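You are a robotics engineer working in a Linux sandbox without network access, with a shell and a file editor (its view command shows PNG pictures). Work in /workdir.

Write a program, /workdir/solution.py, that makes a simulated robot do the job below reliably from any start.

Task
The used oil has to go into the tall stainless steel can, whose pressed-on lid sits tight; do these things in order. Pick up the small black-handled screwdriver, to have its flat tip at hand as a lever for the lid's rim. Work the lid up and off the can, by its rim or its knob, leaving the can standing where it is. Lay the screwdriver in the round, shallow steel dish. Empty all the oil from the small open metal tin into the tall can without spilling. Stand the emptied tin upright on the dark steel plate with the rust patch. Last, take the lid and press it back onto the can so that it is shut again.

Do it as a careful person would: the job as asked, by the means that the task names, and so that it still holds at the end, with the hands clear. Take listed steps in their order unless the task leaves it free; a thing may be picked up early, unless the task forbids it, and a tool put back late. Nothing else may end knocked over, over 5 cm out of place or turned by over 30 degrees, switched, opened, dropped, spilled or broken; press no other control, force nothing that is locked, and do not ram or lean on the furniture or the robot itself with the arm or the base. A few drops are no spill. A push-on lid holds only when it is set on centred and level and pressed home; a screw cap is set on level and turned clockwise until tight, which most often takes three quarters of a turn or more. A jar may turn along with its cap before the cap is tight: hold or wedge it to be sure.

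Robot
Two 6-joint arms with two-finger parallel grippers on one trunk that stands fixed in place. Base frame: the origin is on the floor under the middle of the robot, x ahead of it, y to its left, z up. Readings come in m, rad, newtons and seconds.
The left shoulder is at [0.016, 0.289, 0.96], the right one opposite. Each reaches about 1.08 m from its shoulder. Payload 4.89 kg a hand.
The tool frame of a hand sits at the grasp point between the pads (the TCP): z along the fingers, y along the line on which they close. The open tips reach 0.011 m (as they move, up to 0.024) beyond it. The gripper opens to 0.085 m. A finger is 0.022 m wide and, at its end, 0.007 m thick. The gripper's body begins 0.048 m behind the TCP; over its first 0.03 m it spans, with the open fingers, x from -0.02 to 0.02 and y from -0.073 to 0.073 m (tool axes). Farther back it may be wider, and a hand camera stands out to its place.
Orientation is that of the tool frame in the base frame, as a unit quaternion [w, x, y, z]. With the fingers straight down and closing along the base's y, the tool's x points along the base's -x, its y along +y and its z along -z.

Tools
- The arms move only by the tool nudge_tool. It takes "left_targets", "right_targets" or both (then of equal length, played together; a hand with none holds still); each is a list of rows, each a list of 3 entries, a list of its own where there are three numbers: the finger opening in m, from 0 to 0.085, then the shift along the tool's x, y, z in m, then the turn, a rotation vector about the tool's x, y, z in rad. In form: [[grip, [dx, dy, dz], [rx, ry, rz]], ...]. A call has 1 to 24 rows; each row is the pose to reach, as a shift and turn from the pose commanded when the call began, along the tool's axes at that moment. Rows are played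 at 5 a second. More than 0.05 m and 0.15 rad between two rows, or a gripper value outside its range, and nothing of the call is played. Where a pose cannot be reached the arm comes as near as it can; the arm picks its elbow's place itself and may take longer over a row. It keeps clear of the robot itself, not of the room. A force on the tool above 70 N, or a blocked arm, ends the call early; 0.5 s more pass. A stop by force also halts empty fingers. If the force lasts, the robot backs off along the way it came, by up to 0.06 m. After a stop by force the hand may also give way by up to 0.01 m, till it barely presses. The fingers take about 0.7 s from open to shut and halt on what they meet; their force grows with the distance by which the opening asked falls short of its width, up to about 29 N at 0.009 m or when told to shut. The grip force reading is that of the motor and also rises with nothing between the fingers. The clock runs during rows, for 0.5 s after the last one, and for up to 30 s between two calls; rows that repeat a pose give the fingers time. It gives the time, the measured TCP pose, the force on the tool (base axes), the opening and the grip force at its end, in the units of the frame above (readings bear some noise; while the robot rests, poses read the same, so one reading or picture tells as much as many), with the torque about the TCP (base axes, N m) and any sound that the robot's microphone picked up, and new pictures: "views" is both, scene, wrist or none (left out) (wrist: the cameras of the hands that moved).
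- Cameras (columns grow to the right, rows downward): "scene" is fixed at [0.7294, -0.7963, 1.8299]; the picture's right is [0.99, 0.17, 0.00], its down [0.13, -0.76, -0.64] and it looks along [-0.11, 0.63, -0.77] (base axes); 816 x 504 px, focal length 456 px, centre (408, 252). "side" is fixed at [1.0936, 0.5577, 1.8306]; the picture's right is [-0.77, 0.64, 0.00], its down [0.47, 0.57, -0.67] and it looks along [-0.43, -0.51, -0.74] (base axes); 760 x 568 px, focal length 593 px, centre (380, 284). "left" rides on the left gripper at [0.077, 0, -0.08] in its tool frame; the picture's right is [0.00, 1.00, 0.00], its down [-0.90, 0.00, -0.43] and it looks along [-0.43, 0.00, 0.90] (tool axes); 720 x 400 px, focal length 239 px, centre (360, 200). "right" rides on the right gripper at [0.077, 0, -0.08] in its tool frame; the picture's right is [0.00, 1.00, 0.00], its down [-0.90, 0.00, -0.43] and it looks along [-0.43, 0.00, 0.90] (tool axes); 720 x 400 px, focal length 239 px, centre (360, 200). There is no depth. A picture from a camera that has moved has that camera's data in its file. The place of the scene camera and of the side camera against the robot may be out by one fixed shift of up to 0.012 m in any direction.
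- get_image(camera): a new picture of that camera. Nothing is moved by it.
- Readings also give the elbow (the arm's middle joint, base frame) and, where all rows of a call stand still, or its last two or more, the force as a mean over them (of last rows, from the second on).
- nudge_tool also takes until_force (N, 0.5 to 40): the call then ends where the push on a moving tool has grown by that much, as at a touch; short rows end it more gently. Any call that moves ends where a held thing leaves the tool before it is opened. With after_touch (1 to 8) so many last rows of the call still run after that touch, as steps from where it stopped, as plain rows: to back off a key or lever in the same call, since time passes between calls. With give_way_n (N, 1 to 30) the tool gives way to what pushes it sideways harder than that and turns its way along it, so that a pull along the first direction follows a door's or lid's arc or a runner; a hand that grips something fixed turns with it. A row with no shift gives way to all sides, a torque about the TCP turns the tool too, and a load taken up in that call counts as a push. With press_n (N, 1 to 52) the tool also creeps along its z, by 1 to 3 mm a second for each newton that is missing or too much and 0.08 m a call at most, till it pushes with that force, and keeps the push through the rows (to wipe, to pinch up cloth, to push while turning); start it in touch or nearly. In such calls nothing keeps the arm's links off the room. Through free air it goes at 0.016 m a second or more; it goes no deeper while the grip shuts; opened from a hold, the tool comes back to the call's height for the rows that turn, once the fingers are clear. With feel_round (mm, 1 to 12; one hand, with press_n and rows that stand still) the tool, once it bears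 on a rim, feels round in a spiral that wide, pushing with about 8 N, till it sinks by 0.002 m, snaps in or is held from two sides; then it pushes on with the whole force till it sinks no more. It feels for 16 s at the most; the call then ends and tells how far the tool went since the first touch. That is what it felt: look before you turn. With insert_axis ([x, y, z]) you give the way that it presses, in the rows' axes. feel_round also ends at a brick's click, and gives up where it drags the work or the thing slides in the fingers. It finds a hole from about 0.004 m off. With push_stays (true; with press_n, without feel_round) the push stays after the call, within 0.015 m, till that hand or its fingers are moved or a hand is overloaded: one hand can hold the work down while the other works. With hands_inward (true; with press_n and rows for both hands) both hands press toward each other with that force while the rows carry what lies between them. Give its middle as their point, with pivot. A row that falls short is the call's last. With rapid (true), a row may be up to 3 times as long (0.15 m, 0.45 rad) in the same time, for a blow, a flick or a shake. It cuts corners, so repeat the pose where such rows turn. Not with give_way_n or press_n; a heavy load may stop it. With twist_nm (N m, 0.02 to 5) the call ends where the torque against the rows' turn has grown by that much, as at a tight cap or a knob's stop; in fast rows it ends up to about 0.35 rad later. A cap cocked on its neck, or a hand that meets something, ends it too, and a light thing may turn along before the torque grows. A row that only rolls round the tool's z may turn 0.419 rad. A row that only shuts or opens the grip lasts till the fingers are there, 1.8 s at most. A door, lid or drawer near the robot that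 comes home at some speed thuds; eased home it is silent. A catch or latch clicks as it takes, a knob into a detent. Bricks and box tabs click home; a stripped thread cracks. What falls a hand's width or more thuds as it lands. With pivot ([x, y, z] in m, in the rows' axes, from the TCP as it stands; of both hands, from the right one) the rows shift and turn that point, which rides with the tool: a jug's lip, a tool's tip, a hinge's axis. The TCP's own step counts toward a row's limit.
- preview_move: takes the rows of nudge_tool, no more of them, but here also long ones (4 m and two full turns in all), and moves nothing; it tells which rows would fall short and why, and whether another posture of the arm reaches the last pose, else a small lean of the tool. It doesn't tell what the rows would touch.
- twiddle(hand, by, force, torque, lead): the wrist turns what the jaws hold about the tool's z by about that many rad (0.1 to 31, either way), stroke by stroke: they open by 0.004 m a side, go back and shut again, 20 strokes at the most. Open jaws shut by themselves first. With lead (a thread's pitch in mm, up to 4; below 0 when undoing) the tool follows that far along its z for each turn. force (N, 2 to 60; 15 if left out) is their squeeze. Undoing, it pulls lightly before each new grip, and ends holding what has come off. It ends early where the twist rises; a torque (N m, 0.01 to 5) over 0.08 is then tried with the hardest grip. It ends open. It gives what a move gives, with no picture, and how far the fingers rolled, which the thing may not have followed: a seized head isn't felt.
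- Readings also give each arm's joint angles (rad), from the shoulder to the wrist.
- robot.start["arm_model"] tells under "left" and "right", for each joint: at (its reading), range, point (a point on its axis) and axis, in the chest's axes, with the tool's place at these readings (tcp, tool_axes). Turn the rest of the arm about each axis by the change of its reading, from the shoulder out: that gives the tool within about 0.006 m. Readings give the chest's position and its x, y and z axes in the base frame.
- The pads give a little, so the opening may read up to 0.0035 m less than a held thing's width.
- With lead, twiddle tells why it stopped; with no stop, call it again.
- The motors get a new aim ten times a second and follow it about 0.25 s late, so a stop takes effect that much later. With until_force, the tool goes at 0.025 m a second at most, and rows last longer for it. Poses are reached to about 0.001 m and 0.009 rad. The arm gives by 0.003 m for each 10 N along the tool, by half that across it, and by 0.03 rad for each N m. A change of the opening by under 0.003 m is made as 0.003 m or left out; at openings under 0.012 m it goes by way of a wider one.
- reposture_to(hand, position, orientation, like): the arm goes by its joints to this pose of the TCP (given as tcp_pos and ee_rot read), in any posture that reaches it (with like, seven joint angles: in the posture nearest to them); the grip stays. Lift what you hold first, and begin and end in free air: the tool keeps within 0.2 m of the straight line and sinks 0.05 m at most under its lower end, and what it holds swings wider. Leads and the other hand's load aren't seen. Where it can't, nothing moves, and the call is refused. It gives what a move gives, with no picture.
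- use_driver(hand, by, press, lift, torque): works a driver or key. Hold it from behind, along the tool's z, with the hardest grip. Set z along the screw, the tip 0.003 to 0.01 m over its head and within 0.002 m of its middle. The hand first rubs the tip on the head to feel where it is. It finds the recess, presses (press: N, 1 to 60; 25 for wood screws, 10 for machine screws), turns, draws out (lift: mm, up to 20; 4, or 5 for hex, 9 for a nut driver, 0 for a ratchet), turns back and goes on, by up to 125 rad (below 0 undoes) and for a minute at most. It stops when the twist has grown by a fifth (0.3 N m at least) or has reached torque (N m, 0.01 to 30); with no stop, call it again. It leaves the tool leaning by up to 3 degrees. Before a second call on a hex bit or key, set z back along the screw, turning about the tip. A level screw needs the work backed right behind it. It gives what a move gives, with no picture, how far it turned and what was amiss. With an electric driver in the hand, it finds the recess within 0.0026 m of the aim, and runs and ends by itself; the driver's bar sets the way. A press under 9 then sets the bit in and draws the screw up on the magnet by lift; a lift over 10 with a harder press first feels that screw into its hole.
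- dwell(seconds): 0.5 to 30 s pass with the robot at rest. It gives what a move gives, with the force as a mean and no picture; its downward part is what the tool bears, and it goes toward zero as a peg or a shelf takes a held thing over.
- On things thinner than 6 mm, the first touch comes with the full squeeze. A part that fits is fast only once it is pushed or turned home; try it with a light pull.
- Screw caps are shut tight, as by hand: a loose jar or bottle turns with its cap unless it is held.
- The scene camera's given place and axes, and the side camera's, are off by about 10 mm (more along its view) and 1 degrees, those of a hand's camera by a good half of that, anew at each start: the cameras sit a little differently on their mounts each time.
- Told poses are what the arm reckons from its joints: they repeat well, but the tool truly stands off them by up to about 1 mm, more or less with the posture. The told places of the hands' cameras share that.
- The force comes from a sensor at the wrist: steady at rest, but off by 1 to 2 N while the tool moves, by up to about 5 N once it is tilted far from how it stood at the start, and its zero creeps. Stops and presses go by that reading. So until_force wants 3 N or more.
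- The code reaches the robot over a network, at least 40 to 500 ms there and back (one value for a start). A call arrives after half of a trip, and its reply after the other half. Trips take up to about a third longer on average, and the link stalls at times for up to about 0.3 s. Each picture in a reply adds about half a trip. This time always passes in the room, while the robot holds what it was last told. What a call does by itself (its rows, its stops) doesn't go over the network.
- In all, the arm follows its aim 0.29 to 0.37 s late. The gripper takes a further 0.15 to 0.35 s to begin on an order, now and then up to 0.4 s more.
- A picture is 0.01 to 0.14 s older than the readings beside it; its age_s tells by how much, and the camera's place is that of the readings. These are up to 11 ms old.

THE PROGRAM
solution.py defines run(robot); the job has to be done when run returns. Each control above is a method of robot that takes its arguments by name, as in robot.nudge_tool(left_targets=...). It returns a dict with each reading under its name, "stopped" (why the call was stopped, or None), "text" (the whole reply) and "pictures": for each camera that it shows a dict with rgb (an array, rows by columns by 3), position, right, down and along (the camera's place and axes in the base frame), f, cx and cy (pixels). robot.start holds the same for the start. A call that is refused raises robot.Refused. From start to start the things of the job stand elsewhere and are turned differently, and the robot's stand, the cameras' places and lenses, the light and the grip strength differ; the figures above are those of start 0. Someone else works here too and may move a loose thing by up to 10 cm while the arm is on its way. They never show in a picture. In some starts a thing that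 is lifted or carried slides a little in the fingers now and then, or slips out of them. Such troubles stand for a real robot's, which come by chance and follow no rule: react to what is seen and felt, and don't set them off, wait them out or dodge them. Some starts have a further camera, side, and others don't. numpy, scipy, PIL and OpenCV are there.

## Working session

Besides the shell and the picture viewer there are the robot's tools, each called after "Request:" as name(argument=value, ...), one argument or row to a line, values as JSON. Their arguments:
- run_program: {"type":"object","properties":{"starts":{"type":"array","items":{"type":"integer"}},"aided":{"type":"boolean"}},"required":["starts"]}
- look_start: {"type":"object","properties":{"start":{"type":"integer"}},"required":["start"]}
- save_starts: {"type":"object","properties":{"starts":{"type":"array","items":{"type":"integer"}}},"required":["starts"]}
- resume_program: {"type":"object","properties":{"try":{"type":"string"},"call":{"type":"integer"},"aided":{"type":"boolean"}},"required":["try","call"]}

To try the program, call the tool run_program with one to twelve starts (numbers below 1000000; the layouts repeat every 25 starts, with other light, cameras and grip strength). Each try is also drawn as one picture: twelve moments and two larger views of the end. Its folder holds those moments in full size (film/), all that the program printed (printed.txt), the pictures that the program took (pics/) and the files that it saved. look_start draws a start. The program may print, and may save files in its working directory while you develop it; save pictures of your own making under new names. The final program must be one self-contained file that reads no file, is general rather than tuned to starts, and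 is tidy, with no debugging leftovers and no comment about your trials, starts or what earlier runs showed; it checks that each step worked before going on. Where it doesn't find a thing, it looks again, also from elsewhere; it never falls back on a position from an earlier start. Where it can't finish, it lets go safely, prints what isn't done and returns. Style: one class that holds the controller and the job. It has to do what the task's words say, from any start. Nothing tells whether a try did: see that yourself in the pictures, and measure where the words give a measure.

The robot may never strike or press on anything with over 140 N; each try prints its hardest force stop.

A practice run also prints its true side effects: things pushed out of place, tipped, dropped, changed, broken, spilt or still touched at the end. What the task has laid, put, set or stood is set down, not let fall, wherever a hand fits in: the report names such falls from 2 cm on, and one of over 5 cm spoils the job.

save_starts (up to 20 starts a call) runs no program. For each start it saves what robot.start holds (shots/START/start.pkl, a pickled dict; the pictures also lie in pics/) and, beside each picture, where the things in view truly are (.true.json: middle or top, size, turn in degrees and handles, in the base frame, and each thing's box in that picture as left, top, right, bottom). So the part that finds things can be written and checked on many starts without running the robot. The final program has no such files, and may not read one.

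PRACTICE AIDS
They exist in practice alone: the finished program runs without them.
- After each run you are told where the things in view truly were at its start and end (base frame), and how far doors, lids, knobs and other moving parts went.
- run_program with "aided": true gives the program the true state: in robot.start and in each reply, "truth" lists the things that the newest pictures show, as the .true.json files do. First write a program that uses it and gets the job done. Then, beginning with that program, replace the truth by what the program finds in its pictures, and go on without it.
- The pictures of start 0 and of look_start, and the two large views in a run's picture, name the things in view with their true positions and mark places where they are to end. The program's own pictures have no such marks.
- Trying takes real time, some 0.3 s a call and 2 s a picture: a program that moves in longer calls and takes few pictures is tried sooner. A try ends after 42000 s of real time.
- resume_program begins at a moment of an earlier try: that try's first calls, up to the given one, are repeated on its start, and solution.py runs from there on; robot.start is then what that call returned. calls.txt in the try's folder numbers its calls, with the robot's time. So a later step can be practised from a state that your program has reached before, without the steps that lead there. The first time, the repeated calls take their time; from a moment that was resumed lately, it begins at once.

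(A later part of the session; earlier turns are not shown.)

```bash
cd /workdir && ls && cat mk.sh && wc -l src/*.py && cat src/a_head.py src/b_motion.py
```

```text
__pycache__
bare.py
chain.py
crops.py
dbg.py
dev0.py
dev1.py
dev10.py
dev11.py
dev2.py
dev3.py
dev4.py
dev5.py
dev6.py
dev7.py
dev8.py
dev9.py
e1.py
e10.py
e11.py
e12.py
e13.py
e14.py
e15.py
e16.py
e17.py
e18.py
e19.py
e2.py
e20.py
e21.py
e3.py
e4.py
e5.py
e6.py
e7.py
e8.py
e9.py
fake.py
final_050.py
final_051.py
final_065.py
final_077.py
final_081.py
fp.py
jumps.py
keep.py
kin.py
last.sh
lay.py
ld.py
lib.py
lint.py
lv.sh
maps.pkl
mc.py
mk.sh
mkkeep.py
mont.py
off.py
ortho.py
pics
pm.py
probe.py
probe2.py
pv.py
rnd.py
runs
sag.py
sag2.py
sag3.py
scan.py
sd.py
sd2.py
sd3.py
shots
sm.sh
sol_off.py
solution.py
sp.py
src
src_bak_035
src_bak_039
src_bak_046
src_bak_061
st.py
start0
t.py
t2.py
tab.py
tg.py
um.py
up.py
v
v.py
v1.py
v2.py
v3.py
v4.py
var.py
#!/bin/bash
cd /workdir; cat src/*.py $@ > solution.py; python3 -m py_compile solution.py
  134 src/a_head.py
  283 src/b_motion.py
   94 src/c_vision.py
  267 src/d_find.py
  437 src/e_job.py
 1215 total
"""Empty the tin of used oil into the tall can and shut the can again."""
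import itertools

import cv2
import numpy as np
from scipy.optimize import least_squares

HANDS = ("left", "right")
UP = np.array([0.0, 0.0, 1.0])

# Heights over the floor and sizes of the things, in metres.
BENCH = 0.88
TRAVEL = BENCH + 0.29
CAN_RADIUS, CAN_TOP = 0.0585, BENCH + 0.182
LID_RADIUS, LID_SEAT = 0.063, BENCH + 0.162
LID_HEIGHT, KNOB_HEIGHT = 0.027, 0.044
TIN_RADIUS, TIN_HEIGHT, TIN_GRASP = 0.033, 0.042, 0.024
DISH_RADIUS, DISH_HEIGHT, DISH_FLOOR = 0.075, 0.042, 0.0135
PLATE_LENGTH, PLATE_WIDTH, PLATE_HEIGHT = 0.14, 0.09, 0.01
DRIVER_LENGTH, HANDLE_LENGTH, HANDLE_WIDTH = 0.081, 0.048, 0.013
SIZES = {"lid": (LID_RADIUS, KNOB_HEIGHT), "can": (CAN_RADIUS, CAN_TOP - BENCH), "tin": (TIN_RADIUS, TIN_HEIGHT),
         "dish": (DISH_RADIUS, DISH_HEIGHT), "plate": (0.083, PLATE_HEIGHT), "screwdriver": (0.057, HANDLE_WIDTH)}
GRIP_WIDTH = {"screwdriver": HANDLE_WIDTH, "lid": 0.0225, "tin": 2 * TIN_RADIUS}
WIDE_OPEN, MOST_SAG = 0.085, 0.03

# A hand's camera in the tool frame, and a line of sight from it that passes clear of the fingers.
CAMERA, SIGHT = np.array([0.077, 0.0, -0.08]), np.array([-0.225, 0.0, 0.974])

# The left hand's poses for the survey (the right one keeps beside it): x, y, z, lean, roll.
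SURVEY = ((0.58, 0.42, 1.20, 35, 0), (0.72, 0.30, 1.22, 0, 0), (0.70, 0.14, 1.22, 0, 90),
          (0.62, 0.16, 1.22, 15, 145), (0.50, 0.40, 1.20, 45, 145))

# The hand as balls in the tool frame: x, y, z, radius; a finger's have their y from its pad, and no x.
FINGER_BALLS = ((0.003, 0.008, 0.006), (0.006, -0.014, 0.008), (0.014, -0.034, 0.013))
HAND_BALLS = np.array([
    [0, 0.052, -0.055, 0.022], [0, -0.052, -0.055, 0.022], [0, 0, -0.085, 0.04], [0, 0, -0.13, 0.042],
    [0, 0, -0.18, 0.046], [0, 0, -0.242, 0.062], [0.08, 0, -0.087, 0.023], [-0.042, 0, -0.11, 0.025]])


def turn(vector):
    """The rotation matrix of a rotation vector."""
    return cv2.Rodrigues(np.asarray(vector, float))[0]


def turn_vector(rotation):
    """The rotation vector of a rotation matrix."""
    return cv2.Rodrigues(np.ascontiguousarray(rotation))[0].ravel()


def yaw(degrees):
    return turn(UP * np.radians(degrees))


def heading(degrees):
    return yaw(degrees)[:, 0]


def bearing(vector):
    return np.degrees(np.arctan2(vector[1], vector[0]))


def aim(azimuth, lean, roll=0.0):
    """Fingers leaning from straight down toward an azimuth; with no roll the camera hangs below them."""
    return yaw(azimuth) @ turn([0, np.radians(180 - lean), 0]) @ yaw(roll)


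def at(place, height):
    return np.array([place[0], place[1], height], float)


def apart(a, b):
    return float(np.hypot(a[0] - b[0], a[1] - b[1]))


def grid(middle, halves, step):
    """Points on a level plane around a middle; the first index runs along x."""
    x, y = (np.arange(-round(half / step), round(half / step) + 1) * step for half in np.broadcast_to(halves, 2))
    return np.stack(np.broadcast_arrays(x[:, None], y, 0.0), axis=2) + middle


def summit(scores):
    """The place of a map's highest point, between its cells, and a matrix for how sharp it is; None at the border."""
    i, j = np.unravel_index(scores.argmax(), scores.shape)
    if not (0 < i < scores.shape[0] - 1 and 0 < j < scores.shape[1] - 1):
        return None
    near = scores[i - 1:i + 2, j - 1:j + 2].astype(float)
    twist = (near[0, 0] + near[2, 2] - near[0, 2] - near[2, 0]) / 4
    bend = -np.array([[np.diff(near[:, 1], 2)[0], twist], [twist, np.diff(near[1], 2)[0]]])
    values, vectors = np.linalg.eigh(bend)
    if values[0] <= 1e-6:
        return None
    slope = np.array([near[2, 1] - near[0, 1], near[1, 2] - near[1, 0]]) / 2
    return [i, j] + np.linalg.solve(bend, slope).clip(-1, 1), vectors * np.sqrt(values / values[1]) @ vectors.T


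def circle(radius):
    """An outline as two rows of complex numbers: its points and its directions."""
    around = np.exp(2j * np.pi * np.arange(720) / 720)
    return np.array([radius * around, 1j * around])


def strokes(*ends):
    """An outline of straight strokes, each from one complex point to another."""
    parts = [(np.linspace(a, b, int(abs(b - a) / 0.0004)), (b - a) / abs(b - a)) for a, b in ends]
    return np.hstack([[points, np.full(len(points), direction)] for points, direction in parts])


def box(length, width):
    corners = [complex(x * length, y * width) / 2 for x, y in ((1, 1), (-1, 1), (-1, -1), (1, -1))]
    return list(zip(corners, corners[1:] + corners[:1]))


# What each thing looks like: its outlines (height over its foot, weight, line), the turn after which it looks the
# same again, and the score from which it counts as seen.
SHAPES = {
    "lid": ([(0.0245, 0.45, circle(0.06)), (0.028, 0.35, circle(0.031)), (0.0415, 0.2, circle(0.0112))], 0, 0.22),
    "can": ([(0.1805, 1, circle(0.0573))], 0, 0.5),
    "tin": ([(TIN_HEIGHT, 1, circle(0.0321))], 0, 0.3),
    "tin's floor": ([(0.001, 1, circle(0.031))], 0, 0.25),
    "dish": ([(DISH_HEIGHT, 0.5, circle(DISH_RADIUS)), (DISH_FLOOR, 0.5, circle(0.0635))], 0, 0.25),
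    "plate": ([(PLATE_HEIGHT, 1, strokes(*box(PLATE_LENGTH, PLATE_WIDTH)))], 180, 0.2),
    "screwdriver": ([(HANDLE_WIDTH / 2, 1, strokes(*box(HANDLE_LENGTH, HANDLE_WIDTH), *(
        (HANDLE_LENGTH / 2 + side, DRIVER_LENGTH - HANDLE_LENGTH / 2 + side) for side in (-0.002j, 0.002j))))],
        360, 0.22)}

# The fit of its outlines from which a half hidden thing counts as still in its place.
UNMOVED = {"lid": 0.12, "can": 0.4, "tin": 0.35, "dish": 0.3, "plate": 0.11}

# The black of the handle and the plate's rust: a mixture of red, green and blue, its blur, the contrast that is
# enough, spots on the mark, spots around it, and how those are summed up.
MARKS = {"screwdriver": ([0, -1, 0], 0.002, 0.35, [-0.016, 0, 0.016], strokes(*box(0.068, 0.028))[0, ::16], np.mean),
         "plate": ([1, -1, 0], 0.008, 0.15, [0], strokes(*box(0.125, 0.085))[0, ::50], np.max)}


class OilJob:
    """The controller of both arms and the job that they do."""

    def __init__(self, robot):
        self.robot = robot
        self.reply = robot.start
        self.arms = {hand: self.read_arm(robot.start, hand) for hand in HANDS}
        self.home = {hand: self.joints(hand) for hand in HANDS}
        self.aimed = {hand: self.pose(hand) for hand in HANDS}
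        self.opening = dict.fromkeys(HANDS, WIDE_OPEN)
        self.held = dict.fromkeys(HANDS)
        self.grasp_axes = {}
        self.sag = {}
        self.mount = {hand: np.zeros(6) for hand in HANDS}
        self.wood = {}
        self.views = []
        self.corner = None
        self.bare = None
        self.places = {}
        self.turns = {}
        self.lost = set(SIZES)
        self.doubted = UP
        self.lid_fast = True
        self.lid_jammed = False
        self.driver_tip = None
        self.driver_used = False
        self.sense = -1
        self.failures = 0

    # ------------------------------------------------------------------ readings

    def pose(self, hand):
        w, *axis = self.reply[hand + "_ee_rot"]
        length = max(np.linalg.norm(axis), 1e-12)
        return (np.array(self.reply[hand + "_tcp_pos"], float),
                turn(np.array(axis) * 2 * np.arctan2(length, w) / length))

    def joints(self, hand):
        return np.array(self.reply[hand + "_joint angles"], float)[self.arms[hand]["moving"]]

    def gap(self, hand):
        return self.reply[hand + "_finger_gap"]

    def lift_force(self, hand):
        """The mean upward force on the resting tool."""
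        self.note(self.robot.dwell(seconds=0.5))
        return self.reply[hand + "_ft_force"][2]

    def note(self, reply):
        """Take in a reply: its readings, the lid's sounds, and whether a hand has lost its load."""
        self.reply = {**self.reply, **reply}
        heard = " ".join(line for line in reply["text"].splitlines() if line.startswith("heard"))
        if "pop" in heard or "snap" in heard:
            self.lid_fast = heard.rfind("snap") > heard.rfind("pop")
        for hand, name in self.held.items():
            told = "left the tool" in (reply["stopped"] or "") and hand + " hand" in reply["stopped"]
            if name and (told or self.gap(hand) < 0.5 * GRIP_WIDTH[name]):
                self.held[hand] = None
                self.aimed = {each: self.pose(each) for each in HANDS}
                place = self.aimed[hand][0]
                on_can = name == "lid" and apart(place, self.places["can"]) < 0.04
                self.places[name] = at(place, LID_SEAT if on_can else BENCH)
                raise RuntimeError(f"the {name} slipped out of the {hand} hand")

    # ------------------------------------------------------------------ kinematics and clearance

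    @staticmethod
    def read_arm(start, hand):
        model = start["arm_model"][hand]
        moving = [i for i, (low, high) in enumerate(model["range"]) if high > low]
        chest, origin = np.array(start["chest axes"], float).T, np.array(start["chest position"], float)
        axes = np.array(model["axis"], float)[moving] @ chest.T
        left, _, right = np.linalg.svd(chest @ np.array(model["tool_axes"], float).T)
        return {"moving": moving, "at": np.array(model["at"], float)[moving],
                "range": np.array(model["range"], float)[moving],
                "points": np.array(model["point"], float)[moving] @ chest.T + origin,
                "axes": axes / np.linalg.norm(axes, axis=1, keepdims=True),
                "tcp": chest @ np.array(model["tcp"], float) + origin, "tool": left @ right}

    def forward(self, hand, angles):
        """The tool's place and axes, and each joint's point and axis, at these joint angles."""
        arm = self.arms[hand]
        rotation, shift, points, axes = np.eye(3), np.zeros(3), [], []
        for point, axis, angle in zip(arm["points"], arm["axes"], angles - arm["at"]):
            points.append(rotation @ point + shift)
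            axes.append(rotation @ axis)
            rotation = rotation @ turn(axis * angle)
            shift = points[-1] - rotation @ point
        return rotation @ arm["tcp"] + shift, rotation @ arm["tool"], np.array(points), np.array(axes)

    def inverse(self, hand, place, axes, near=None):
        """Joint angles for a pose, or None. With near, the wrist keeps its winding."""
        angles = (self.home[hand] if near is None else near).copy()
        if near is None:
            _, rest, _, hinges = self.forward(hand, angles)
            winding = np.sign(hinges[5] @ rest[:, 2])
            swing = np.cross(rest[:, 2], axes[:, 2])
            rest = turn(swing * np.arccos(np.clip(rest[:, 2] @ axes[:, 2], -1, 1))
                        / max(np.linalg.norm(swing), 1e-9)) @ rest
            angles[5] += winding * np.radians(bearing(rest.T @ axes[:, 0]))
        for _ in range(40):
            now, tool, points, hinges = self.forward(hand, angles)
            error = np.r_[place - now, 0.3 * turn_vector(axes @ tool.T)]
            if np.linalg.norm(error) < 2e-4:
                if near is None:
                    angles[5] = (angles[5] + np.pi) % (2 * np.pi) - np.pi
                return angles if self.joint_room(hand, angles) > 0 else None
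            jacobian = np.vstack([np.cross(hinges, now - points).T, 0.3 * hinges.T])
            step = jacobian.T @ np.linalg.solve(jacobian @ jacobian.T + 1e-4 * np.eye(6), error)
            angles += step * min(1.0, 0.4 / np.abs(step).max())
        return None

    def joint_room(self, hand, angles):
        """How far, in rad, the arm is from its joints' stops, a stretched elbow and a straight wrist."""
        low, high = self.arms[hand]["range"].T
        return min((angles - low).min() - 0.04, (high - angles).min() - 0.04, angles[2] - 0.25,
                   np.sin(angles[4]) - 0.3)

    def obstacles(self, but=()):
        """What stands on the bench, and last the bench itself, as rows of x, y, radius, top, wall thickness."""
        rows = [[*place[:2], SIZES[name][0], place[2] + SIZES[name][1], 0.009 if name == "dish" else 9.0]
                for name, place in self.places.items()
                if name not in but and name not in self.held.values() and SIZES[name][1] > 0.02]
        return np.array(rows + [[0.0, 0.0, 9.0, BENCH, 9.0]])

    def clearance(self, hand, angles, opening, but=()):
        """The least distance of hand and forearm from the bench and what stands on it."""
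        place, axes, points, _ = self.forward(hand, angles)
        longer = 0.01 * (1 - (opening / WIDE_OPEN) ** 2)
        fingers = [[x, side * (opening / 2 + out), z + longer, radius] for side in (-1, 1) for x in (-0.006, 0.006)
                   for out, z, radius in FINGER_BALLS]
        balls = np.vstack([fingers, HAND_BALLS])
        centres = np.vstack([balls[:, :3] @ axes.T + place, points[3], points[4]])
        radii = np.r_[balls[:, 3], 0.068, 0.068]
        things = self.obstacles(but)
        aside = np.linalg.norm(centres[:, None, :2] - things[:, :2], axis=2) - things[:, 2]
        aside, above = np.maximum(aside, -aside - things[:, 4]), centres[:, None, 2] - things[:, 3]
        gaps = np.hypot(np.maximum(aside, 0), np.maximum(above, 0)) - radii[:, None]
        gaps[:len(fingers), -1] = 1.0
        return gaps.min()

    def load_clearance(self, name, poses):
        """The same for a thing that is carried through these poses and may hang low in the fingers."""
        places, things = np.array([place for place, _ in poses])[:, None], self.obstacles()
        aside = np.linalg.norm(places[..., :2] - things[:, :2], axis=2) - things[:, 2] - SIZES[name][0]
        return np.maximum(aside, places[..., 2] - SIZES[name][1] - MOST_SAG - things[:, 3]).min()

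    def merit(self, hand, poses, opening, but=(), angles=None):
        """How well the arm passes through these poses in turn; not above zero where it cannot."""
        worst = 1.0
        for place, axes in poses:
            angles = self.inverse(hand, place, axes, angles)
            if angles is None:
                return -1.0
            worst = min(worst, self.joint_room(hand, angles) / 0.15,
                        self.clearance(hand, angles, opening, but) / 0.025)
        return worst

    def outward(self, hand, place):
        """The azimuth from an arm's foot to a place."""
        return bearing(at(place, 0) - at(self.arms[hand]["points"][0], 0))

    @staticmethod
    def best(choices, merit, what):
        """The first choice with full merit, else the one with most."""
        found, most = None, 0.0
        for choice in choices:
            value = merit(choice)
            if value >= 1.0:
                return choice
            if value > most:
                found, most = choice, value
        if found is None:
            raise RuntimeError("there is no safe way to " + what)
        return found

    # ------------------------------------------------------------------ motion

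    def line(self, hand, place=None, axes=None, step=0.04, rows=1, start=None):
        """Poses along a straight line; what is left out stays as it is."""
        place0, axes0 = start or self.aimed[hand]
        shift = np.zeros(3) if place is None else place - place0
        swing = np.zeros(3) if axes is None else turn_vector(axes @ axes0.T)
        rows = max(rows, int(np.ceil(max(np.linalg.norm(shift) / step, np.linalg.norm(swing) / (3 * step)))))
        return [(place0 + shift * share, turn(swing * share) @ axes0) for share in np.arange(1, rows + 1) / rows]

    def gentle(self, hand, place, axes=None, start=None):
        """Poses along a straight line that begins and ends slowly."""
        fine = self.line(hand, place, axes, 0.001, start=start)
        shares = np.linspace(0, 1, len(fine) // 20 + 4)[1:]
        return [fine[int(round((len(fine) - 1) * share ** 2 * (3 - 2 * share)))] for share in shares]

    def across(self, hand, start, goal, begin, end):
        """Poses along a straight line, turning as the joints do from begin to end, so the wrist winds its open way."""
        path, pose = [], start
        for share in np.arange(1, 61) / 60:
            further = goal if share == 1 else (start[0] + (goal[0] - start[0]) * share,
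                                               self.forward(hand, begin + (end - begin) * share)[1])
            if (share == 1 or np.linalg.norm(further[0] - pose[0]) > (0.018 if self.held[hand] else 0.034)
                    or np.linalg.norm(turn_vector(further[1] @ pose[1].T)) > 0.09):
                path += self.line(hand, *further, step=0.048, start=pose)
                pose = further
        return path

    def route(self, hand, place, axes):
        """Poses up, across and down to a pose.

        A load is carried low where the way is free; else the way leads over the can, or as high as the arm reaches.
        """
        (place0, axes0), load = self.aimed[hand], self.held[hand]
        begin, end = self.joints(hand), self.inverse(hand, place, axes)
        if end is None:
            raise RuntimeError(f"the {hand} hand cannot reach {place.round(2)}")

        def legs(height, back=0.0):
            first = at(place0 - heading(self.outward(hand, place0)) * back, max(place0[2], height)), axes0
            last = at(place, max(place[2], height)), axes
            if load in ("tin", "lid"):
                return (self.gentle(hand, *first), self.gentle(hand, *last, start=first),
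                        self.gentle(hand, place, start=last))
            return (self.line(hand, *first), self.across(hand, first, last, begin, end),
                    self.line(hand, place, start=last))

        def merit(up, over):
            opening = GRIP_WIDTH.get(load, self.opening[hand])
            return self.merit(hand, up[-1:] + over[::2] + over[-1:], opening, angles=begin)

        for height in (BENCH + 0.1, BENCH + 0.17) if load else ():
            up, over, down = legs(height)
            if self.load_clearance(load, up[-1:] + over) > 0.015 and merit(up, over) > 0.7:
                return up + over + down
        for lower, back in ((0.02 * bool(load), 0), (0.04, 0), (0.08, 0), (0.12, 0), (0, 0.06)):
            up, over, down = legs(TRAVEL - lower, back)
            if load in ("tin", "lid") or merit(up, over) > 0:
                break
        return up + over + down

    def play(self, paths, **options):
        """Run the hands' poses together; tells whether a touch that was asked for ended them early."""
        count = max(map(len, paths.values()))
        paths = {hand: path + path[-1:] * (count - len(path)) for hand, path in paths.items()}
        for first in range(0, count, 24):
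            targets = {}
            for hand, path in paths.items():
                place0, axes0 = self.aimed[hand]
                targets[hand + "_targets"] = [
                    [self.opening[hand], (axes0.T @ (place - place0)).tolist(), turn_vector(axes0.T @ axes).tolist()]
                    for place, axes in path[first:first + 24]]
            self.note(self.robot.nudge_tool(**targets, **options))
            stopped = self.reply["stopped"]
            for hand, path in paths.items():
                self.aimed[hand] = self.pose(hand) if stopped else path[first:first + 24][-1]
            if stopped and not options:
                raise RuntimeError(stopped)
            if stopped:
                return True
        for hand in paths:
            if np.linalg.norm(self.aimed[hand][0] - self.pose(hand)[0]) > 0.025:
                self.aimed[hand] = self.pose(hand)
                raise RuntimeError(f"the {hand} hand did not get where it was sent")
        return False

    def move(self, hand, place=None, axes=None, step=0.04, rows=1, **options):
        return self.play({hand: self.line(hand, place, axes, step, rows)}, **options)

    def shift(self, hand, by, **options):
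        return self.move(hand, self.aimed[hand][0] + by, **options)

    def go(self, hand, place, axes):
        self.play({hand: self.route(hand, place, axes)})

    def grip(self, hand, opening):
        self.opening[hand] = opening
        self.move(hand, rows=2)

    def rest(self, hand):
        """Take a hand out of the way to its own side: in front of the bench, or with a load over it."""
        place = self.aimed[hand][0]
        if "can" in self.places and place[2] < CAN_TOP and apart(place, self.places["can"]) < 0.13:
            self.shift(hand, heading(bearing(place - self.places["can"])) * 0.025, step=0.01)
        side = self.arms[hand]["points"][0][1]
        place = (self.corner[0] + 0.19, 1.15 * side, TRAVEL - 0.07) if self.held[hand] else (0.48, side, TRAVEL + 0.05)
        self.go(hand, np.array(place), aim(0, 20))
```

```bash
cd /workdir && cat src/e_job.py
```

```text
    # ------------------------------------------------------------------ taking and putting down

    def leaning(self, hand, lean, roll=0, swings=(0, 20, -20, 40, -40, 60, -60, 90, -90)):
        """A function that gives the hand's axes for work at a place, pointing away from the arm's foot or nearly."""
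        return lambda place: [aim(self.outward(hand, place) + swing, lean, roll) for swing in swings]

    def tin_ways(self, lean, senses):
        """The same with the camera on top, where the wrist has to keep to one side of its stop."""
        return self.leaning("left", lean, 180, [sense * swing for swing in (20, 30, 45, 60, 80) for sense in senses])

    def hold_at(self, name, foot, axes):
        """The TCP's place with a thing in the hand whose foot is at the given place."""
        if name == "lid":
            return foot + UP * (KNOB_HEIGHT - 0.001) - axes[:, 2] * 0.012
        if name == "tin":
            return foot + UP * TIN_GRASP
        return foot + UP * (HANDLE_WIDTH / 2 + np.abs(axes[2, :2]) @ (0.009, 0.012)) - axes[:, 2] * 0.0185

    def approach_merit(self, hand, name, foot, axes, opening, above=0.08):
        place = self.hold_at(name, foot, axes)
        but = (name, "can") if foot[2] == LID_SEAT else (name,)
        return self.merit(hand, [(place + UP * above, axes), (place, axes)], opening, but)

    def take(self, hand, name, foot, axes, opening, above):
        """Come down on a thing and shut the fingers on it; gives the upward force on the empty hand."""
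        place = self.hold_at(name, foot, axes)
        self.opening[hand] = opening
        path = self.line(hand, place + UP * above, axes)
        if len(path) > 8 or self.merit(hand, path, opening, (name,), self.joints(hand)) <= 0.2:
            path = self.route(hand, place + UP * above, axes)
        self.play({hand: path})
        if name != "screwdriver":
            self.check(name, self.look(hand))
        if self.move(hand, place, step=0.01, until_force=7) and self.pose(hand)[0][2] > place[2] + 0.003:
            self.shift(hand, UP * 0.02, step=0.01)
            raise RuntimeError(f"the fingers met something on the way to the {name}")
        empty = self.lift_force(hand)
        self.grip(hand, 0.0)
        if abs(self.gap(hand) - GRIP_WIDTH[name]) > 0.004:
            self.grip(hand, opening)
            raise RuntimeError(f"the fingers missed the {name}")
        self.held[hand], self.grasp_axes[hand], self.sag[hand] = name, axes, 0.0
        return empty

    def let_go(self, hand, foot):
        name, self.held[hand] = self.held[hand], None
        self.places[name] = foot
        self.grip(hand, min(WIDE_OPEN, GRIP_WIDTH[name] + (0.017 if name == "screwdriver" else 0.03)))
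        self.shift(hand, UP * 0.055, step=0.015)

    def set_down(self, hand, foot, axes):
        """Lower the held thing till it bears and let it go.

        An early touch means that it has slid in the fingers. On the open bench it may also mean that something is
        in the way, so there it counts only when it comes a second time.
        """
        name = self.held[hand]
        place = self.hold_at(name, foot, axes)
        self.go(hand, place + UP * 0.05, axes)
        self.move(hand, place + UP * (0.016 + self.sag[hand]), step=0.01, until_force=7)
        heights = [np.inf]
        for _ in range(3):
            touched = self.move(hand, place - UP * 0.012, step=0.003, until_force=4)
            heights.append(self.pose(hand)[0][2] - place[2])
            if heights[-1] < 0.003 or heights[-2] - heights[-1] < 0.002:
                break
            self.shift(hand, UP * 0.002)
        if touched and -0.006 < heights[-1] < (self.sag[hand] if foot[2] == BENCH else MOST_SAG) + 0.012:
            return self.let_go(hand, foot)
        self.sag[hand] = np.clip(heights[-1], 0, MOST_SAG)
        self.move(hand, place + UP * 0.05, step=0.01)
        raise RuntimeError(f"the {name} did not come to rest where it should")

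    def put_aside(self, hand):
        """Set what a hand holds on a free spot of the bench."""
        name = self.held[hand]
        ways = {"lid": self.leaning(hand, 45, swings=(0, 25, -25)), "tin": self.tin_ways(50, [self.sense]),
                "screwdriver": lambda _: [yaw(by) @ self.grasp_axes[hand] for by in (0, 60, -60, 120, -120, 180)]}[name]
        spots = [self.places[name]] * (name == "tin") + self.free_spots(name, hand)
        foot, axes = self.best([(foot, axes) for foot in spots for axes in ways(foot)],
                               lambda choice: self.approach_merit(hand, name, *choice, GRIP_WIDTH[name] + 0.02, 0.22),
                               f"put the {name} down")
        try:
            self.set_down(hand, foot, axes)
        finally:
            points, room = self.bare
            room[np.linalg.norm(points[..., :2] - foot[:2], axis=2) < 0.04 * bool(self.held[hand])] = 0

    # ------------------------------------------------------------------ the job

    def driver_ways(self, pitches, leans):
        """The hand's axes for a grasp across the screwdriver, tilted along and around its shaft."""
        shaft = self.turns["screwdriver"]
        return [turn(heading(shaft) * np.radians(lean)) @ aim(shaft + flip, pitch)
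                for lean in leans for pitch in pitches for flip in (0, 180)]

    def nudge_driver(self, choices, what):
        """Push the screwdriver with the shut fingers; a choice is their axes, where they begin and their stroke."""
        def merit(choice):
            axes, begin, stroke = choice
            poses = [(begin + UP * 0.05, axes)] + [(begin + stroke * share, axes) for share in np.linspace(0, 1, 5)]
            return 4 * self.merit("right", poses, 0.0, ("screwdriver",))

        axes, begin, stroke = self.best(choices, merit, what)
        self.opening["right"] = 0.0
        self.go("right", begin + UP * 0.05, axes)
        if not self.move("right", begin, step=0.01, until_force=7):
            self.shift("right", stroke, step=0.005, until_force=7)
        self.shift("right", UP * 0.06)
        self.opening["right"] = 0.06
        self.places["screwdriver"] = self.grounded("screwdriver", self.places["screwdriver"] + stroke * 0.8)

    def topple_driver(self, foot):
        """Tip the standing screwdriver over, toward the dish's middle or a free spot."""
        goals = self.free_spots("screwdriver", "right") if apart(foot, self.places["dish"]) > DISH_RADIUS else []
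        goal = min(goals or [self.places["dish"]], key=lambda spot: abs(apart(spot, foot) - 0.08))
        stroke = heading(bearing(goal - foot)) * 0.06
        self.places["screwdriver"] = foot
        self.nudge_driver([(axes, foot + UP * 0.082 - stroke / 2, stroke) for lean in (0, 25)
                           for axes in self.leaning("right", lean)(foot)], "tip the screwdriver over")

    def shove_driver(self):
        """Push the screwdriver lengthwise away from the can, beside which the open fingers have no room."""
        handle, shaft, choices = self.places["screwdriver"], heading(self.turns["screwdriver"]), []
        away = np.cross(UP, shaft) * np.sign(np.cross(shaft, handle - self.places["can"])[2])
        for way, reach in ((shaft, HANDLE_LENGTH / 2), (-shaft, DRIVER_LENGTH - HANDLE_LENGTH / 2)):
            goal = handle + way * 0.08
            free = goal[0] > self.corner[0] + 0.05 and all(
                apart(goal, self.places[other]) > SIZES[other][0] + 0.012 for other in ("can", "tin", "dish"))
            for lean, aside, roll in itertools.product((15, 25, 35), (0, 0.004, 0.008), (0, 180)) if free else ():
                axes = aim(bearing(-away), lean, roll)
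                tips = handle - way * (reach + 0.018) + away * aside + UP * (0.002 + 0.011 * np.sin(np.radians(lean)))
                choices.append((axes, tips - axes[:, 2] * 0.024, way * 0.09))
        self.nudge_driver(choices, "get at the screwdriver")

    def take_driver(self):
        """Take the screwdriver from above; from a tight place it is first taken aslant, or pushed, to a free one."""
        name = "screwdriver"
        for _ in range(3):
            if self.held["right"]:
                return
            self.opening["right"] = 0.06
            handle = self.find(name, "right",
                               lambda place: self.driver_ways([0], [0]) + self.leaning("right", 15)(place))
            shaft = heading(self.turns[name])
            foot = handle + shaft * 0.0085

            def merit(axes):
                return 2 * self.approach_merit("right", name, foot, axes, 0.022)

            upright = self.driver_ways([0], (0, 5, -5, 10, -10))
            tight = max(map(merit, upright)) < 0.2
            ways = self.driver_ways((0, 20, -20, 35, -35, -50, -62), (0, 10, -10, 16, -16)) if tight else upright
            if tight and handle[2] == BENCH and max(map(merit, ways)) < 0.1:
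                self.shove_driver()
                continue
            axes = self.best(ways, merit, "take the screwdriver")
            self.take("right", name, foot, axes, 0.022, 0.05)
            tip = handle + shaft * (DRIVER_LENGTH - HANDLE_LENGTH / 2) + UP * HANDLE_WIDTH / 2
            self.driver_tip = axes.T @ (tip - self.aimed["right"][0])
            self.driver_used = tight
            self.shift("right", UP * 0.05, step=0.015)
            if tight:
                self.put_aside("right")
        if not self.held["right"]:
            raise RuntimeError("there is no room to take the screwdriver well")

    def lever_pose(self, tip, azimuth, rise):
        """The right hand's pose with the blade at a point, aimed along an azimuth and rising by some degrees."""
        axes = turn(heading(azimuth + 90) * np.radians(rise)) @ aim(azimuth - 90, 65, 90 * np.sign(self.driver_tip[0]))
        return tip - axes @ self.driver_tip, axes

    def blade(self):
        place, axes = self.pose("right")
        return place + axes @ self.driver_tip

    def pry_lid(self):
        """Steady the can in the left hand's open fingers and lever the rim up from the other side."""
        def fork(azimuth, back=0.0):
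            return at(self.places["can"] + heading(azimuth) * (0.051 + back), LID_SEAT - 0.01), aim(azimuth - 180, 62)

        def lever(azimuth, radius, height, rise=-5):
            return self.lever_pose(at(self.places["can"] - heading(azimuth) * radius, height), azimuth, rise)

        def merit(azimuth):
            poses = [lever(azimuth, 0.15, TRAVEL), lever(azimuth, 0.06, LID_SEAT), lever(azimuth, 0.06, LID_SEAT, 17)]
            return min(self.merit("right", poses, HANDLE_WIDTH, ("can", "lid")),
                       self.merit("left", [fork(azimuth, 0.04), fork(azimuth)], WIDE_OPEN, ("can", "lid")))

        if "lid" in self.lost:
            self.survey()
        azimuth = self.best(np.roll((120, 110, 130, 100, 140, 90), -self.failures), merit, "lever the lid")
        toward = heading(azimuth)
        self.opening["left"] = WIDE_OPEN
        self.go("right", *lever(azimuth, 0.15, TRAVEL - 0.02))
        self.find("lid", "left", lambda place: [aim(azimuth - 180, 25)] + self.leaning("left", 25)(place))
        self.go("left", *fork(azimuth, 0.04))
        self.move("right", *lever(azimuth, 0.05, LID_SEAT + LID_HEIGHT + 0.025))
        self.driver_used = True
        if not self.shift("right", -UP * 0.04, step=0.004, until_force=4):
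            raise RuntimeError("the blade did not find the lid")
        rim = self.blade()[2] - LID_HEIGHT - 0.0025
        self.play({"right": [lever(azimuth, radius, rim + height) for radius, height in
                             ((0.05, 0.037), (0.08, 0.037), (0.08, -0.0055), (0.067, -0.0055))],
                   "left": self.line("left", *fork(azimuth, 0.008), rows=3)})
        for firmness in (1, 2):
            self.lever_once(azimuth, rim, firmness + min(self.failures / 2, 1))
            if not self.lid_fast:
                break
        self.play({"right": self.line("right", self.aimed["right"][0] - toward * 0.05, rows=2),
                   "left": self.line("left", self.aimed["left"][0] + toward * 0.04, rows=2)})

    def lever_once(self, azimuth, rim, firmness):
        """Pinch the can between fingers and blade, lever till the lid pops, and raise its rim off the catch."""
        toward, low = heading(azimuth), self.aimed["left"][0][2]
        if not self.play({hand: self.line(hand, self.aimed[hand][0] + toward * 0.022 * sign, step=0.003)
                          for hand, sign in (("right", 1), ("left", -1))}, until_force=4):
            raise RuntimeError("the hands did not find the can's wall")
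        tip, squeeze = at(self.blade(), rim + 0.0015 * firmness), toward * (0.0065 + 0.0015 * firmness)
        self.move("right", *self.lever_pose(tip, azimuth, -5), rows=3)
        self.play({"right": self.line("right", self.aimed["right"][0] + squeeze, rows=4),
                   "left": self.line("left", at(self.aimed["left"][0] - squeeze, low - 0.005), rows=4)})
        for rise in (3, 11):
            self.move("right", *self.lever_pose(tip + squeeze, azimuth, rise), rows=4)
            if not self.lid_fast:
                self.move("right", *self.lever_pose(tip + squeeze, azimuth, rise / 2 + 11), rows=4)
                break
        lift = 0.0 if self.lid_fast else 0.005
        self.play({"right": self.line("right", at(self.pose("right")[0], self.aimed["right"][0][2] + lift), rows=10),
                   "left": self.line("left", at(self.pose("left")[0] + toward * 0.001, low), rows=10)})
        self.shift("right", UP * lift, rows=3)
        self.move("right", *self.lever_pose(at(self.blade(), rim - 0.006), azimuth, -5), rows=8)
        self.play({hand: self.line(hand, self.aimed[hand][0] + toward * 0.007 * sign)
                   for hand, sign in (("right", -1), ("left", 1))})

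    def take_lid(self):
        """Take the lid by its knob and lift it clear; where the weight tells that the can follows, it is set back."""
        self.opening["left"] = WIDE_OPEN
        foot = self.find("lid", "left", self.leaning("left", 25))
        axes = self.best(self.leaning("left", 45)(foot),
                         lambda axes: self.approach_merit("left", "lid", foot, axes, 0.05), "take the lid")
        empty = self.take("left", "lid", foot, axes, 0.05, 0.035)
        place = self.aimed["left"][0]
        for height, heaviest in ((0.007, 4.8), (0.028, 3.8)) if foot[2] == LID_SEAT else ():
            self.move("left", place + UP * height, step=0.005, rows=3)
            if empty - self.lift_force("left") > heaviest:
                self.move("left", place, step=0.004, rows=4)
                return False
        self.lid_fast = False
        self.play({"left": self.gentle("left", place + UP * 0.047)})
        return True

    def open_can(self):
        """Lever the lid loose and lift it off; where no pop is heard for long, the knob is tried all the same."""
        if not self.held["left"]:
            if self.lid_fast or self.lid_jammed:
                if self.held["right"] and self.driver_used:
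                    self.put_aside("right")
                self.take_driver()
                self.pry_lid()
                self.lid_jammed = False
            if self.lid_fast and self.failures < 3:
                raise RuntimeError("the lid is still fast")
            self.rest("right")
            if not self.take_lid():
                self.lid_jammed = True
                self.let_go("left", self.places["lid"])
                raise RuntimeError("the can comes along with the lid")
        self.put_aside("left")
        self.rest("left")

    def lay_driver(self):
        name = "screwdriver"
        try:
            self.take_driver()
        except RuntimeError:
            if self.held["right"] or self.places[name][2] != BENCH + DISH_FLOOR or self.failures < 3:
                raise
            print("The screwdriver has fallen into the dish out of the fingers' reach; it may not lie flat there.")
            return self.rest("right")
        floor = self.find("dish", "right", self.leaning("right", 15)) + UP * DISH_FLOOR
        axes = self.best(self.leaning("right", 0)(floor),
                         lambda axes: self.approach_merit("right", name, floor, axes, 0.03), "reach into the dish")
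        foot = floor - axes[:, 0] * np.sign(self.driver_tip[0]) * 0.008
        self.set_down("right", foot, axes)
        self.grip("right", 0.06)
        self.confirm(name, "dish", "right", self.leaning("right", 15), 0.05)
        self.rest("right")

    def pour_path(self, level, sense, slant):
        """Poses that roll the tin over from a level grasp, keeping its lip above the middle of the can."""
        azimuth, tin_axis = bearing(level[:, 2]), level.T @ UP
        path = []
        for lean, roll in zip(np.r_[np.linspace(50, slant, 5), [slant] * 60, np.linspace(slant + 3, 72, 12)],
                              np.r_[[0] * 5, 3:181:3, [180] * 12]):
            axes = aim(azimuth, lean, 180 - sense * roll)
            mouth = axes @ tin_axis
            downhill = mouth * mouth[2] - UP + heading(azimuth) * 1e-6
            lip = mouth * (TIN_HEIGHT - TIN_GRASP) + downhill / np.linalg.norm(downhill) * TIN_RADIUS
            height = CAN_TOP + 0.022 + (TIN_HEIGHT + MOST_SAG - 0.008) * max(mouth[2], 0)
            path.append((at(self.places["can"], height) - lip, axes))
        return path

    def plan_pour(self, sense):
        """The best path for rolling the tin over in this sense, and its merit."""
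        paths = [self.pour_path(level, sense, slant) for slant in (35, 42, 49)
                 for level in self.tin_ways(50, [sense])(self.places["can"])]
        merits = [self.merit("left", path[::8] + path[-1:], 2 * TIN_RADIUS, ("tin",)) for path in paths]
        return paths[int(np.argmax(merits))], max(merits)

    def take_tin(self):
        if self.held["left"]:
            return
        self.opening["left"] = WIDE_OPEN
        pours = {sense: self.plan_pour(sense)[1] for sense in (-1, 1)}
        senses = [sense for sense in sorted(pours, key=pours.get, reverse=True) if pours[sense] > 0]
        foot = self.find("tin", "left", self.tin_ways(20, senses))
        self.sense, axes = self.best(
            [(sense, axes) for sense in senses for axes in self.tin_ways(50, [sense])(foot)],
            lambda choice: self.approach_merit("left", "tin", foot, choice[1], WIDE_OPEN), "take the tin")
        self.take("left", "tin", foot, axes, WIDE_OPEN, 0.055)

    def pour_oil(self):
        for taken_anew in (False, True):
            self.take_tin()
            self.find("can", "left", self.tin_ways(50, [self.sense]))
            if taken_anew or self.in_mouth(self.look("left"))[1] < 0.55:
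                break
            self.sag["left"] = MOST_SAG
            self.put_aside("left")
        path, merit = self.plan_pour(self.sense)
        if merit <= 0:
            raise RuntimeError("there is no safe way to pour")
        self.go("left", *path[0])
        self.check("can", self.look("left"))
        self.play({"left": path[1:25]})
        for seconds in (4, 10, 20):
            self.play({"left": path[25:]})
            self.note(self.robot.dwell(seconds=seconds))
            self.play({"left": path[:23:-2]})
            oil = self.in_mouth(self.look("left"))[0]
            if oil < 0.03:
                break
        self.play({"left": path[22::-2]})
        if oil >= 0.03:
            raise RuntimeError("there is still oil in the tin")

    def stand_tin(self):
        self.take_tin()
        ways = self.tin_ways(50, [self.sense])
        top = self.find("plate", "left", ways) + UP * PLATE_HEIGHT
        self.set_down("left", top, self.best(
            ways(top), lambda axes: self.approach_merit("left", "tin", top, axes, WIDE_OPEN), "reach the plate"))
        view = self.confirm("tin", "plate", "left", self.tin_ways(20, [self.sense]), 0.025)
        foot = self.locate("tin", [view], top, 0.025)[0]
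        if self.match("tin's floor", [view], foot, 0.002, 0.0005, [0])[0][2] < SHAPES["tin's floor"][2]:
            raise RuntimeError("the tin does not stand upright")

    def hook_rim(self, resting, axes, push):
        """Centre a lid that rests on the can's rim: dip its near side, slide that against the wall and level it."""
        ahead = heading(bearing(axes[:, 2]))
        arm = resting - at(self.places["can"] - ahead * CAN_RADIUS, CAN_TOP)
        dip = turn(np.cross(ahead, UP) * np.radians(9))
        self.move("left", resting + UP * 0.008, rows=2)
        self.move("left", resting + dip @ arm - arm - ahead * 0.008 + UP * 0.005, dip @ axes, rows=3)
        touched = self.shift("left", -UP * 0.012, step=0.003, until_force=4)
        self.shift("left", ahead * (0.008 + push) + UP * 0.001 * touched, step=0.003, until_force=4)
        self.shift("left", arm - dip @ arm, axes=axes, rows=4, until_force=4)

    def feel_for_seat(self):
        """Lower the lid, which may hang low in the fingers, till it sinks past the can's rim; tells whether it did."""
        seat, highest = at(self.places["can"], LID_SEAT), 0.0
        axes = self.best(self.leaning("left", 45)(seat),
                         lambda axes: self.approach_merit("left", "lid", seat, axes, 0.05), "put the lid on")
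        place = self.hold_at("lid", seat, axes)
        self.go("left", place + UP * 0.045, axes)
        for push in (0.0, 0.005, 0.007, 0.009):
            if push:
                self.hook_rim(place + UP * highest, axes, push)
            self.move("left", at(self.aimed["left"][0], place[2] - 0.004), axes, step=0.003, until_force=4)
            height = self.pose("left")[0][2] - place[2]
            highest = max(highest, height)
            if height < max(0.017, highest - 0.01):
                return True
        return False

    def press_lid(self):
        """Push the held lid down till it is heard to snap home."""
        resting = self.lift_force("left")
        for _ in range(12):
            if self.lid_fast or self.reply["left_ft_force"][2] - resting > 46:
                break
            self.shift("left", -UP * 0.003, rows=2)
        self.move("left", self.pose("left")[0] + UP * 0.001, rows=3)

    def shut_can(self):
        if self.held["left"]:
            self.put_aside("left")
        if self.places["lid"][2] != LID_SEAT:
            self.find("can", "left", self.leaning("left", 25))
        if not self.take_lid() or self.feel_for_seat():
            self.press_lid()
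        if not self.lid_fast:
            self.move("left", at(self.aimed["left"][0], LID_SEAT + KNOB_HEIGHT + 0.052), step=0.008)
            raise RuntimeError("the lid did not go home")
        self.let_go("left", at(self.places["can"], LID_SEAT))

    def clear_hands(self, for_good):
        """Take the hands back; with for_good, after setting down what they hold."""
        for hand in HANDS:
            try:
                if self.held[hand] and for_good:
                    self.put_aside(hand)
                if self.held[hand] not in ("tin", "lid"):
                    self.rest(hand)
            except (RuntimeError, self.robot.Refused) as trouble:
                print(f"The {hand} hand is not clear: {trouble}.")

    def work(self):
        steps = [(self.take_driver, "picking up the screwdriver"), (self.open_can, "taking the lid off"),
                 (self.lay_driver, "laying the screwdriver in the dish"), (self.pour_oil, "pouring the oil"),
                 (self.stand_tin, "standing the tin on the plate"), (self.shut_can, "shutting the can")]
        while steps and self.failures < 8:
            try:
                steps[0][0]()
                steps, self.failures = steps[1:], 0
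            except (RuntimeError, self.robot.Refused) as trouble:
                print(f"Trouble with {steps[0][1]}: {trouble}.")
                self.failures += 1
                self.clear_hands(False)
        self.clear_hands(True)
        print("Not done: " + ", ".join(what for _, what in steps) + "." if steps else "The job is done.")


def run(robot):
    OilJob(robot).work()
```

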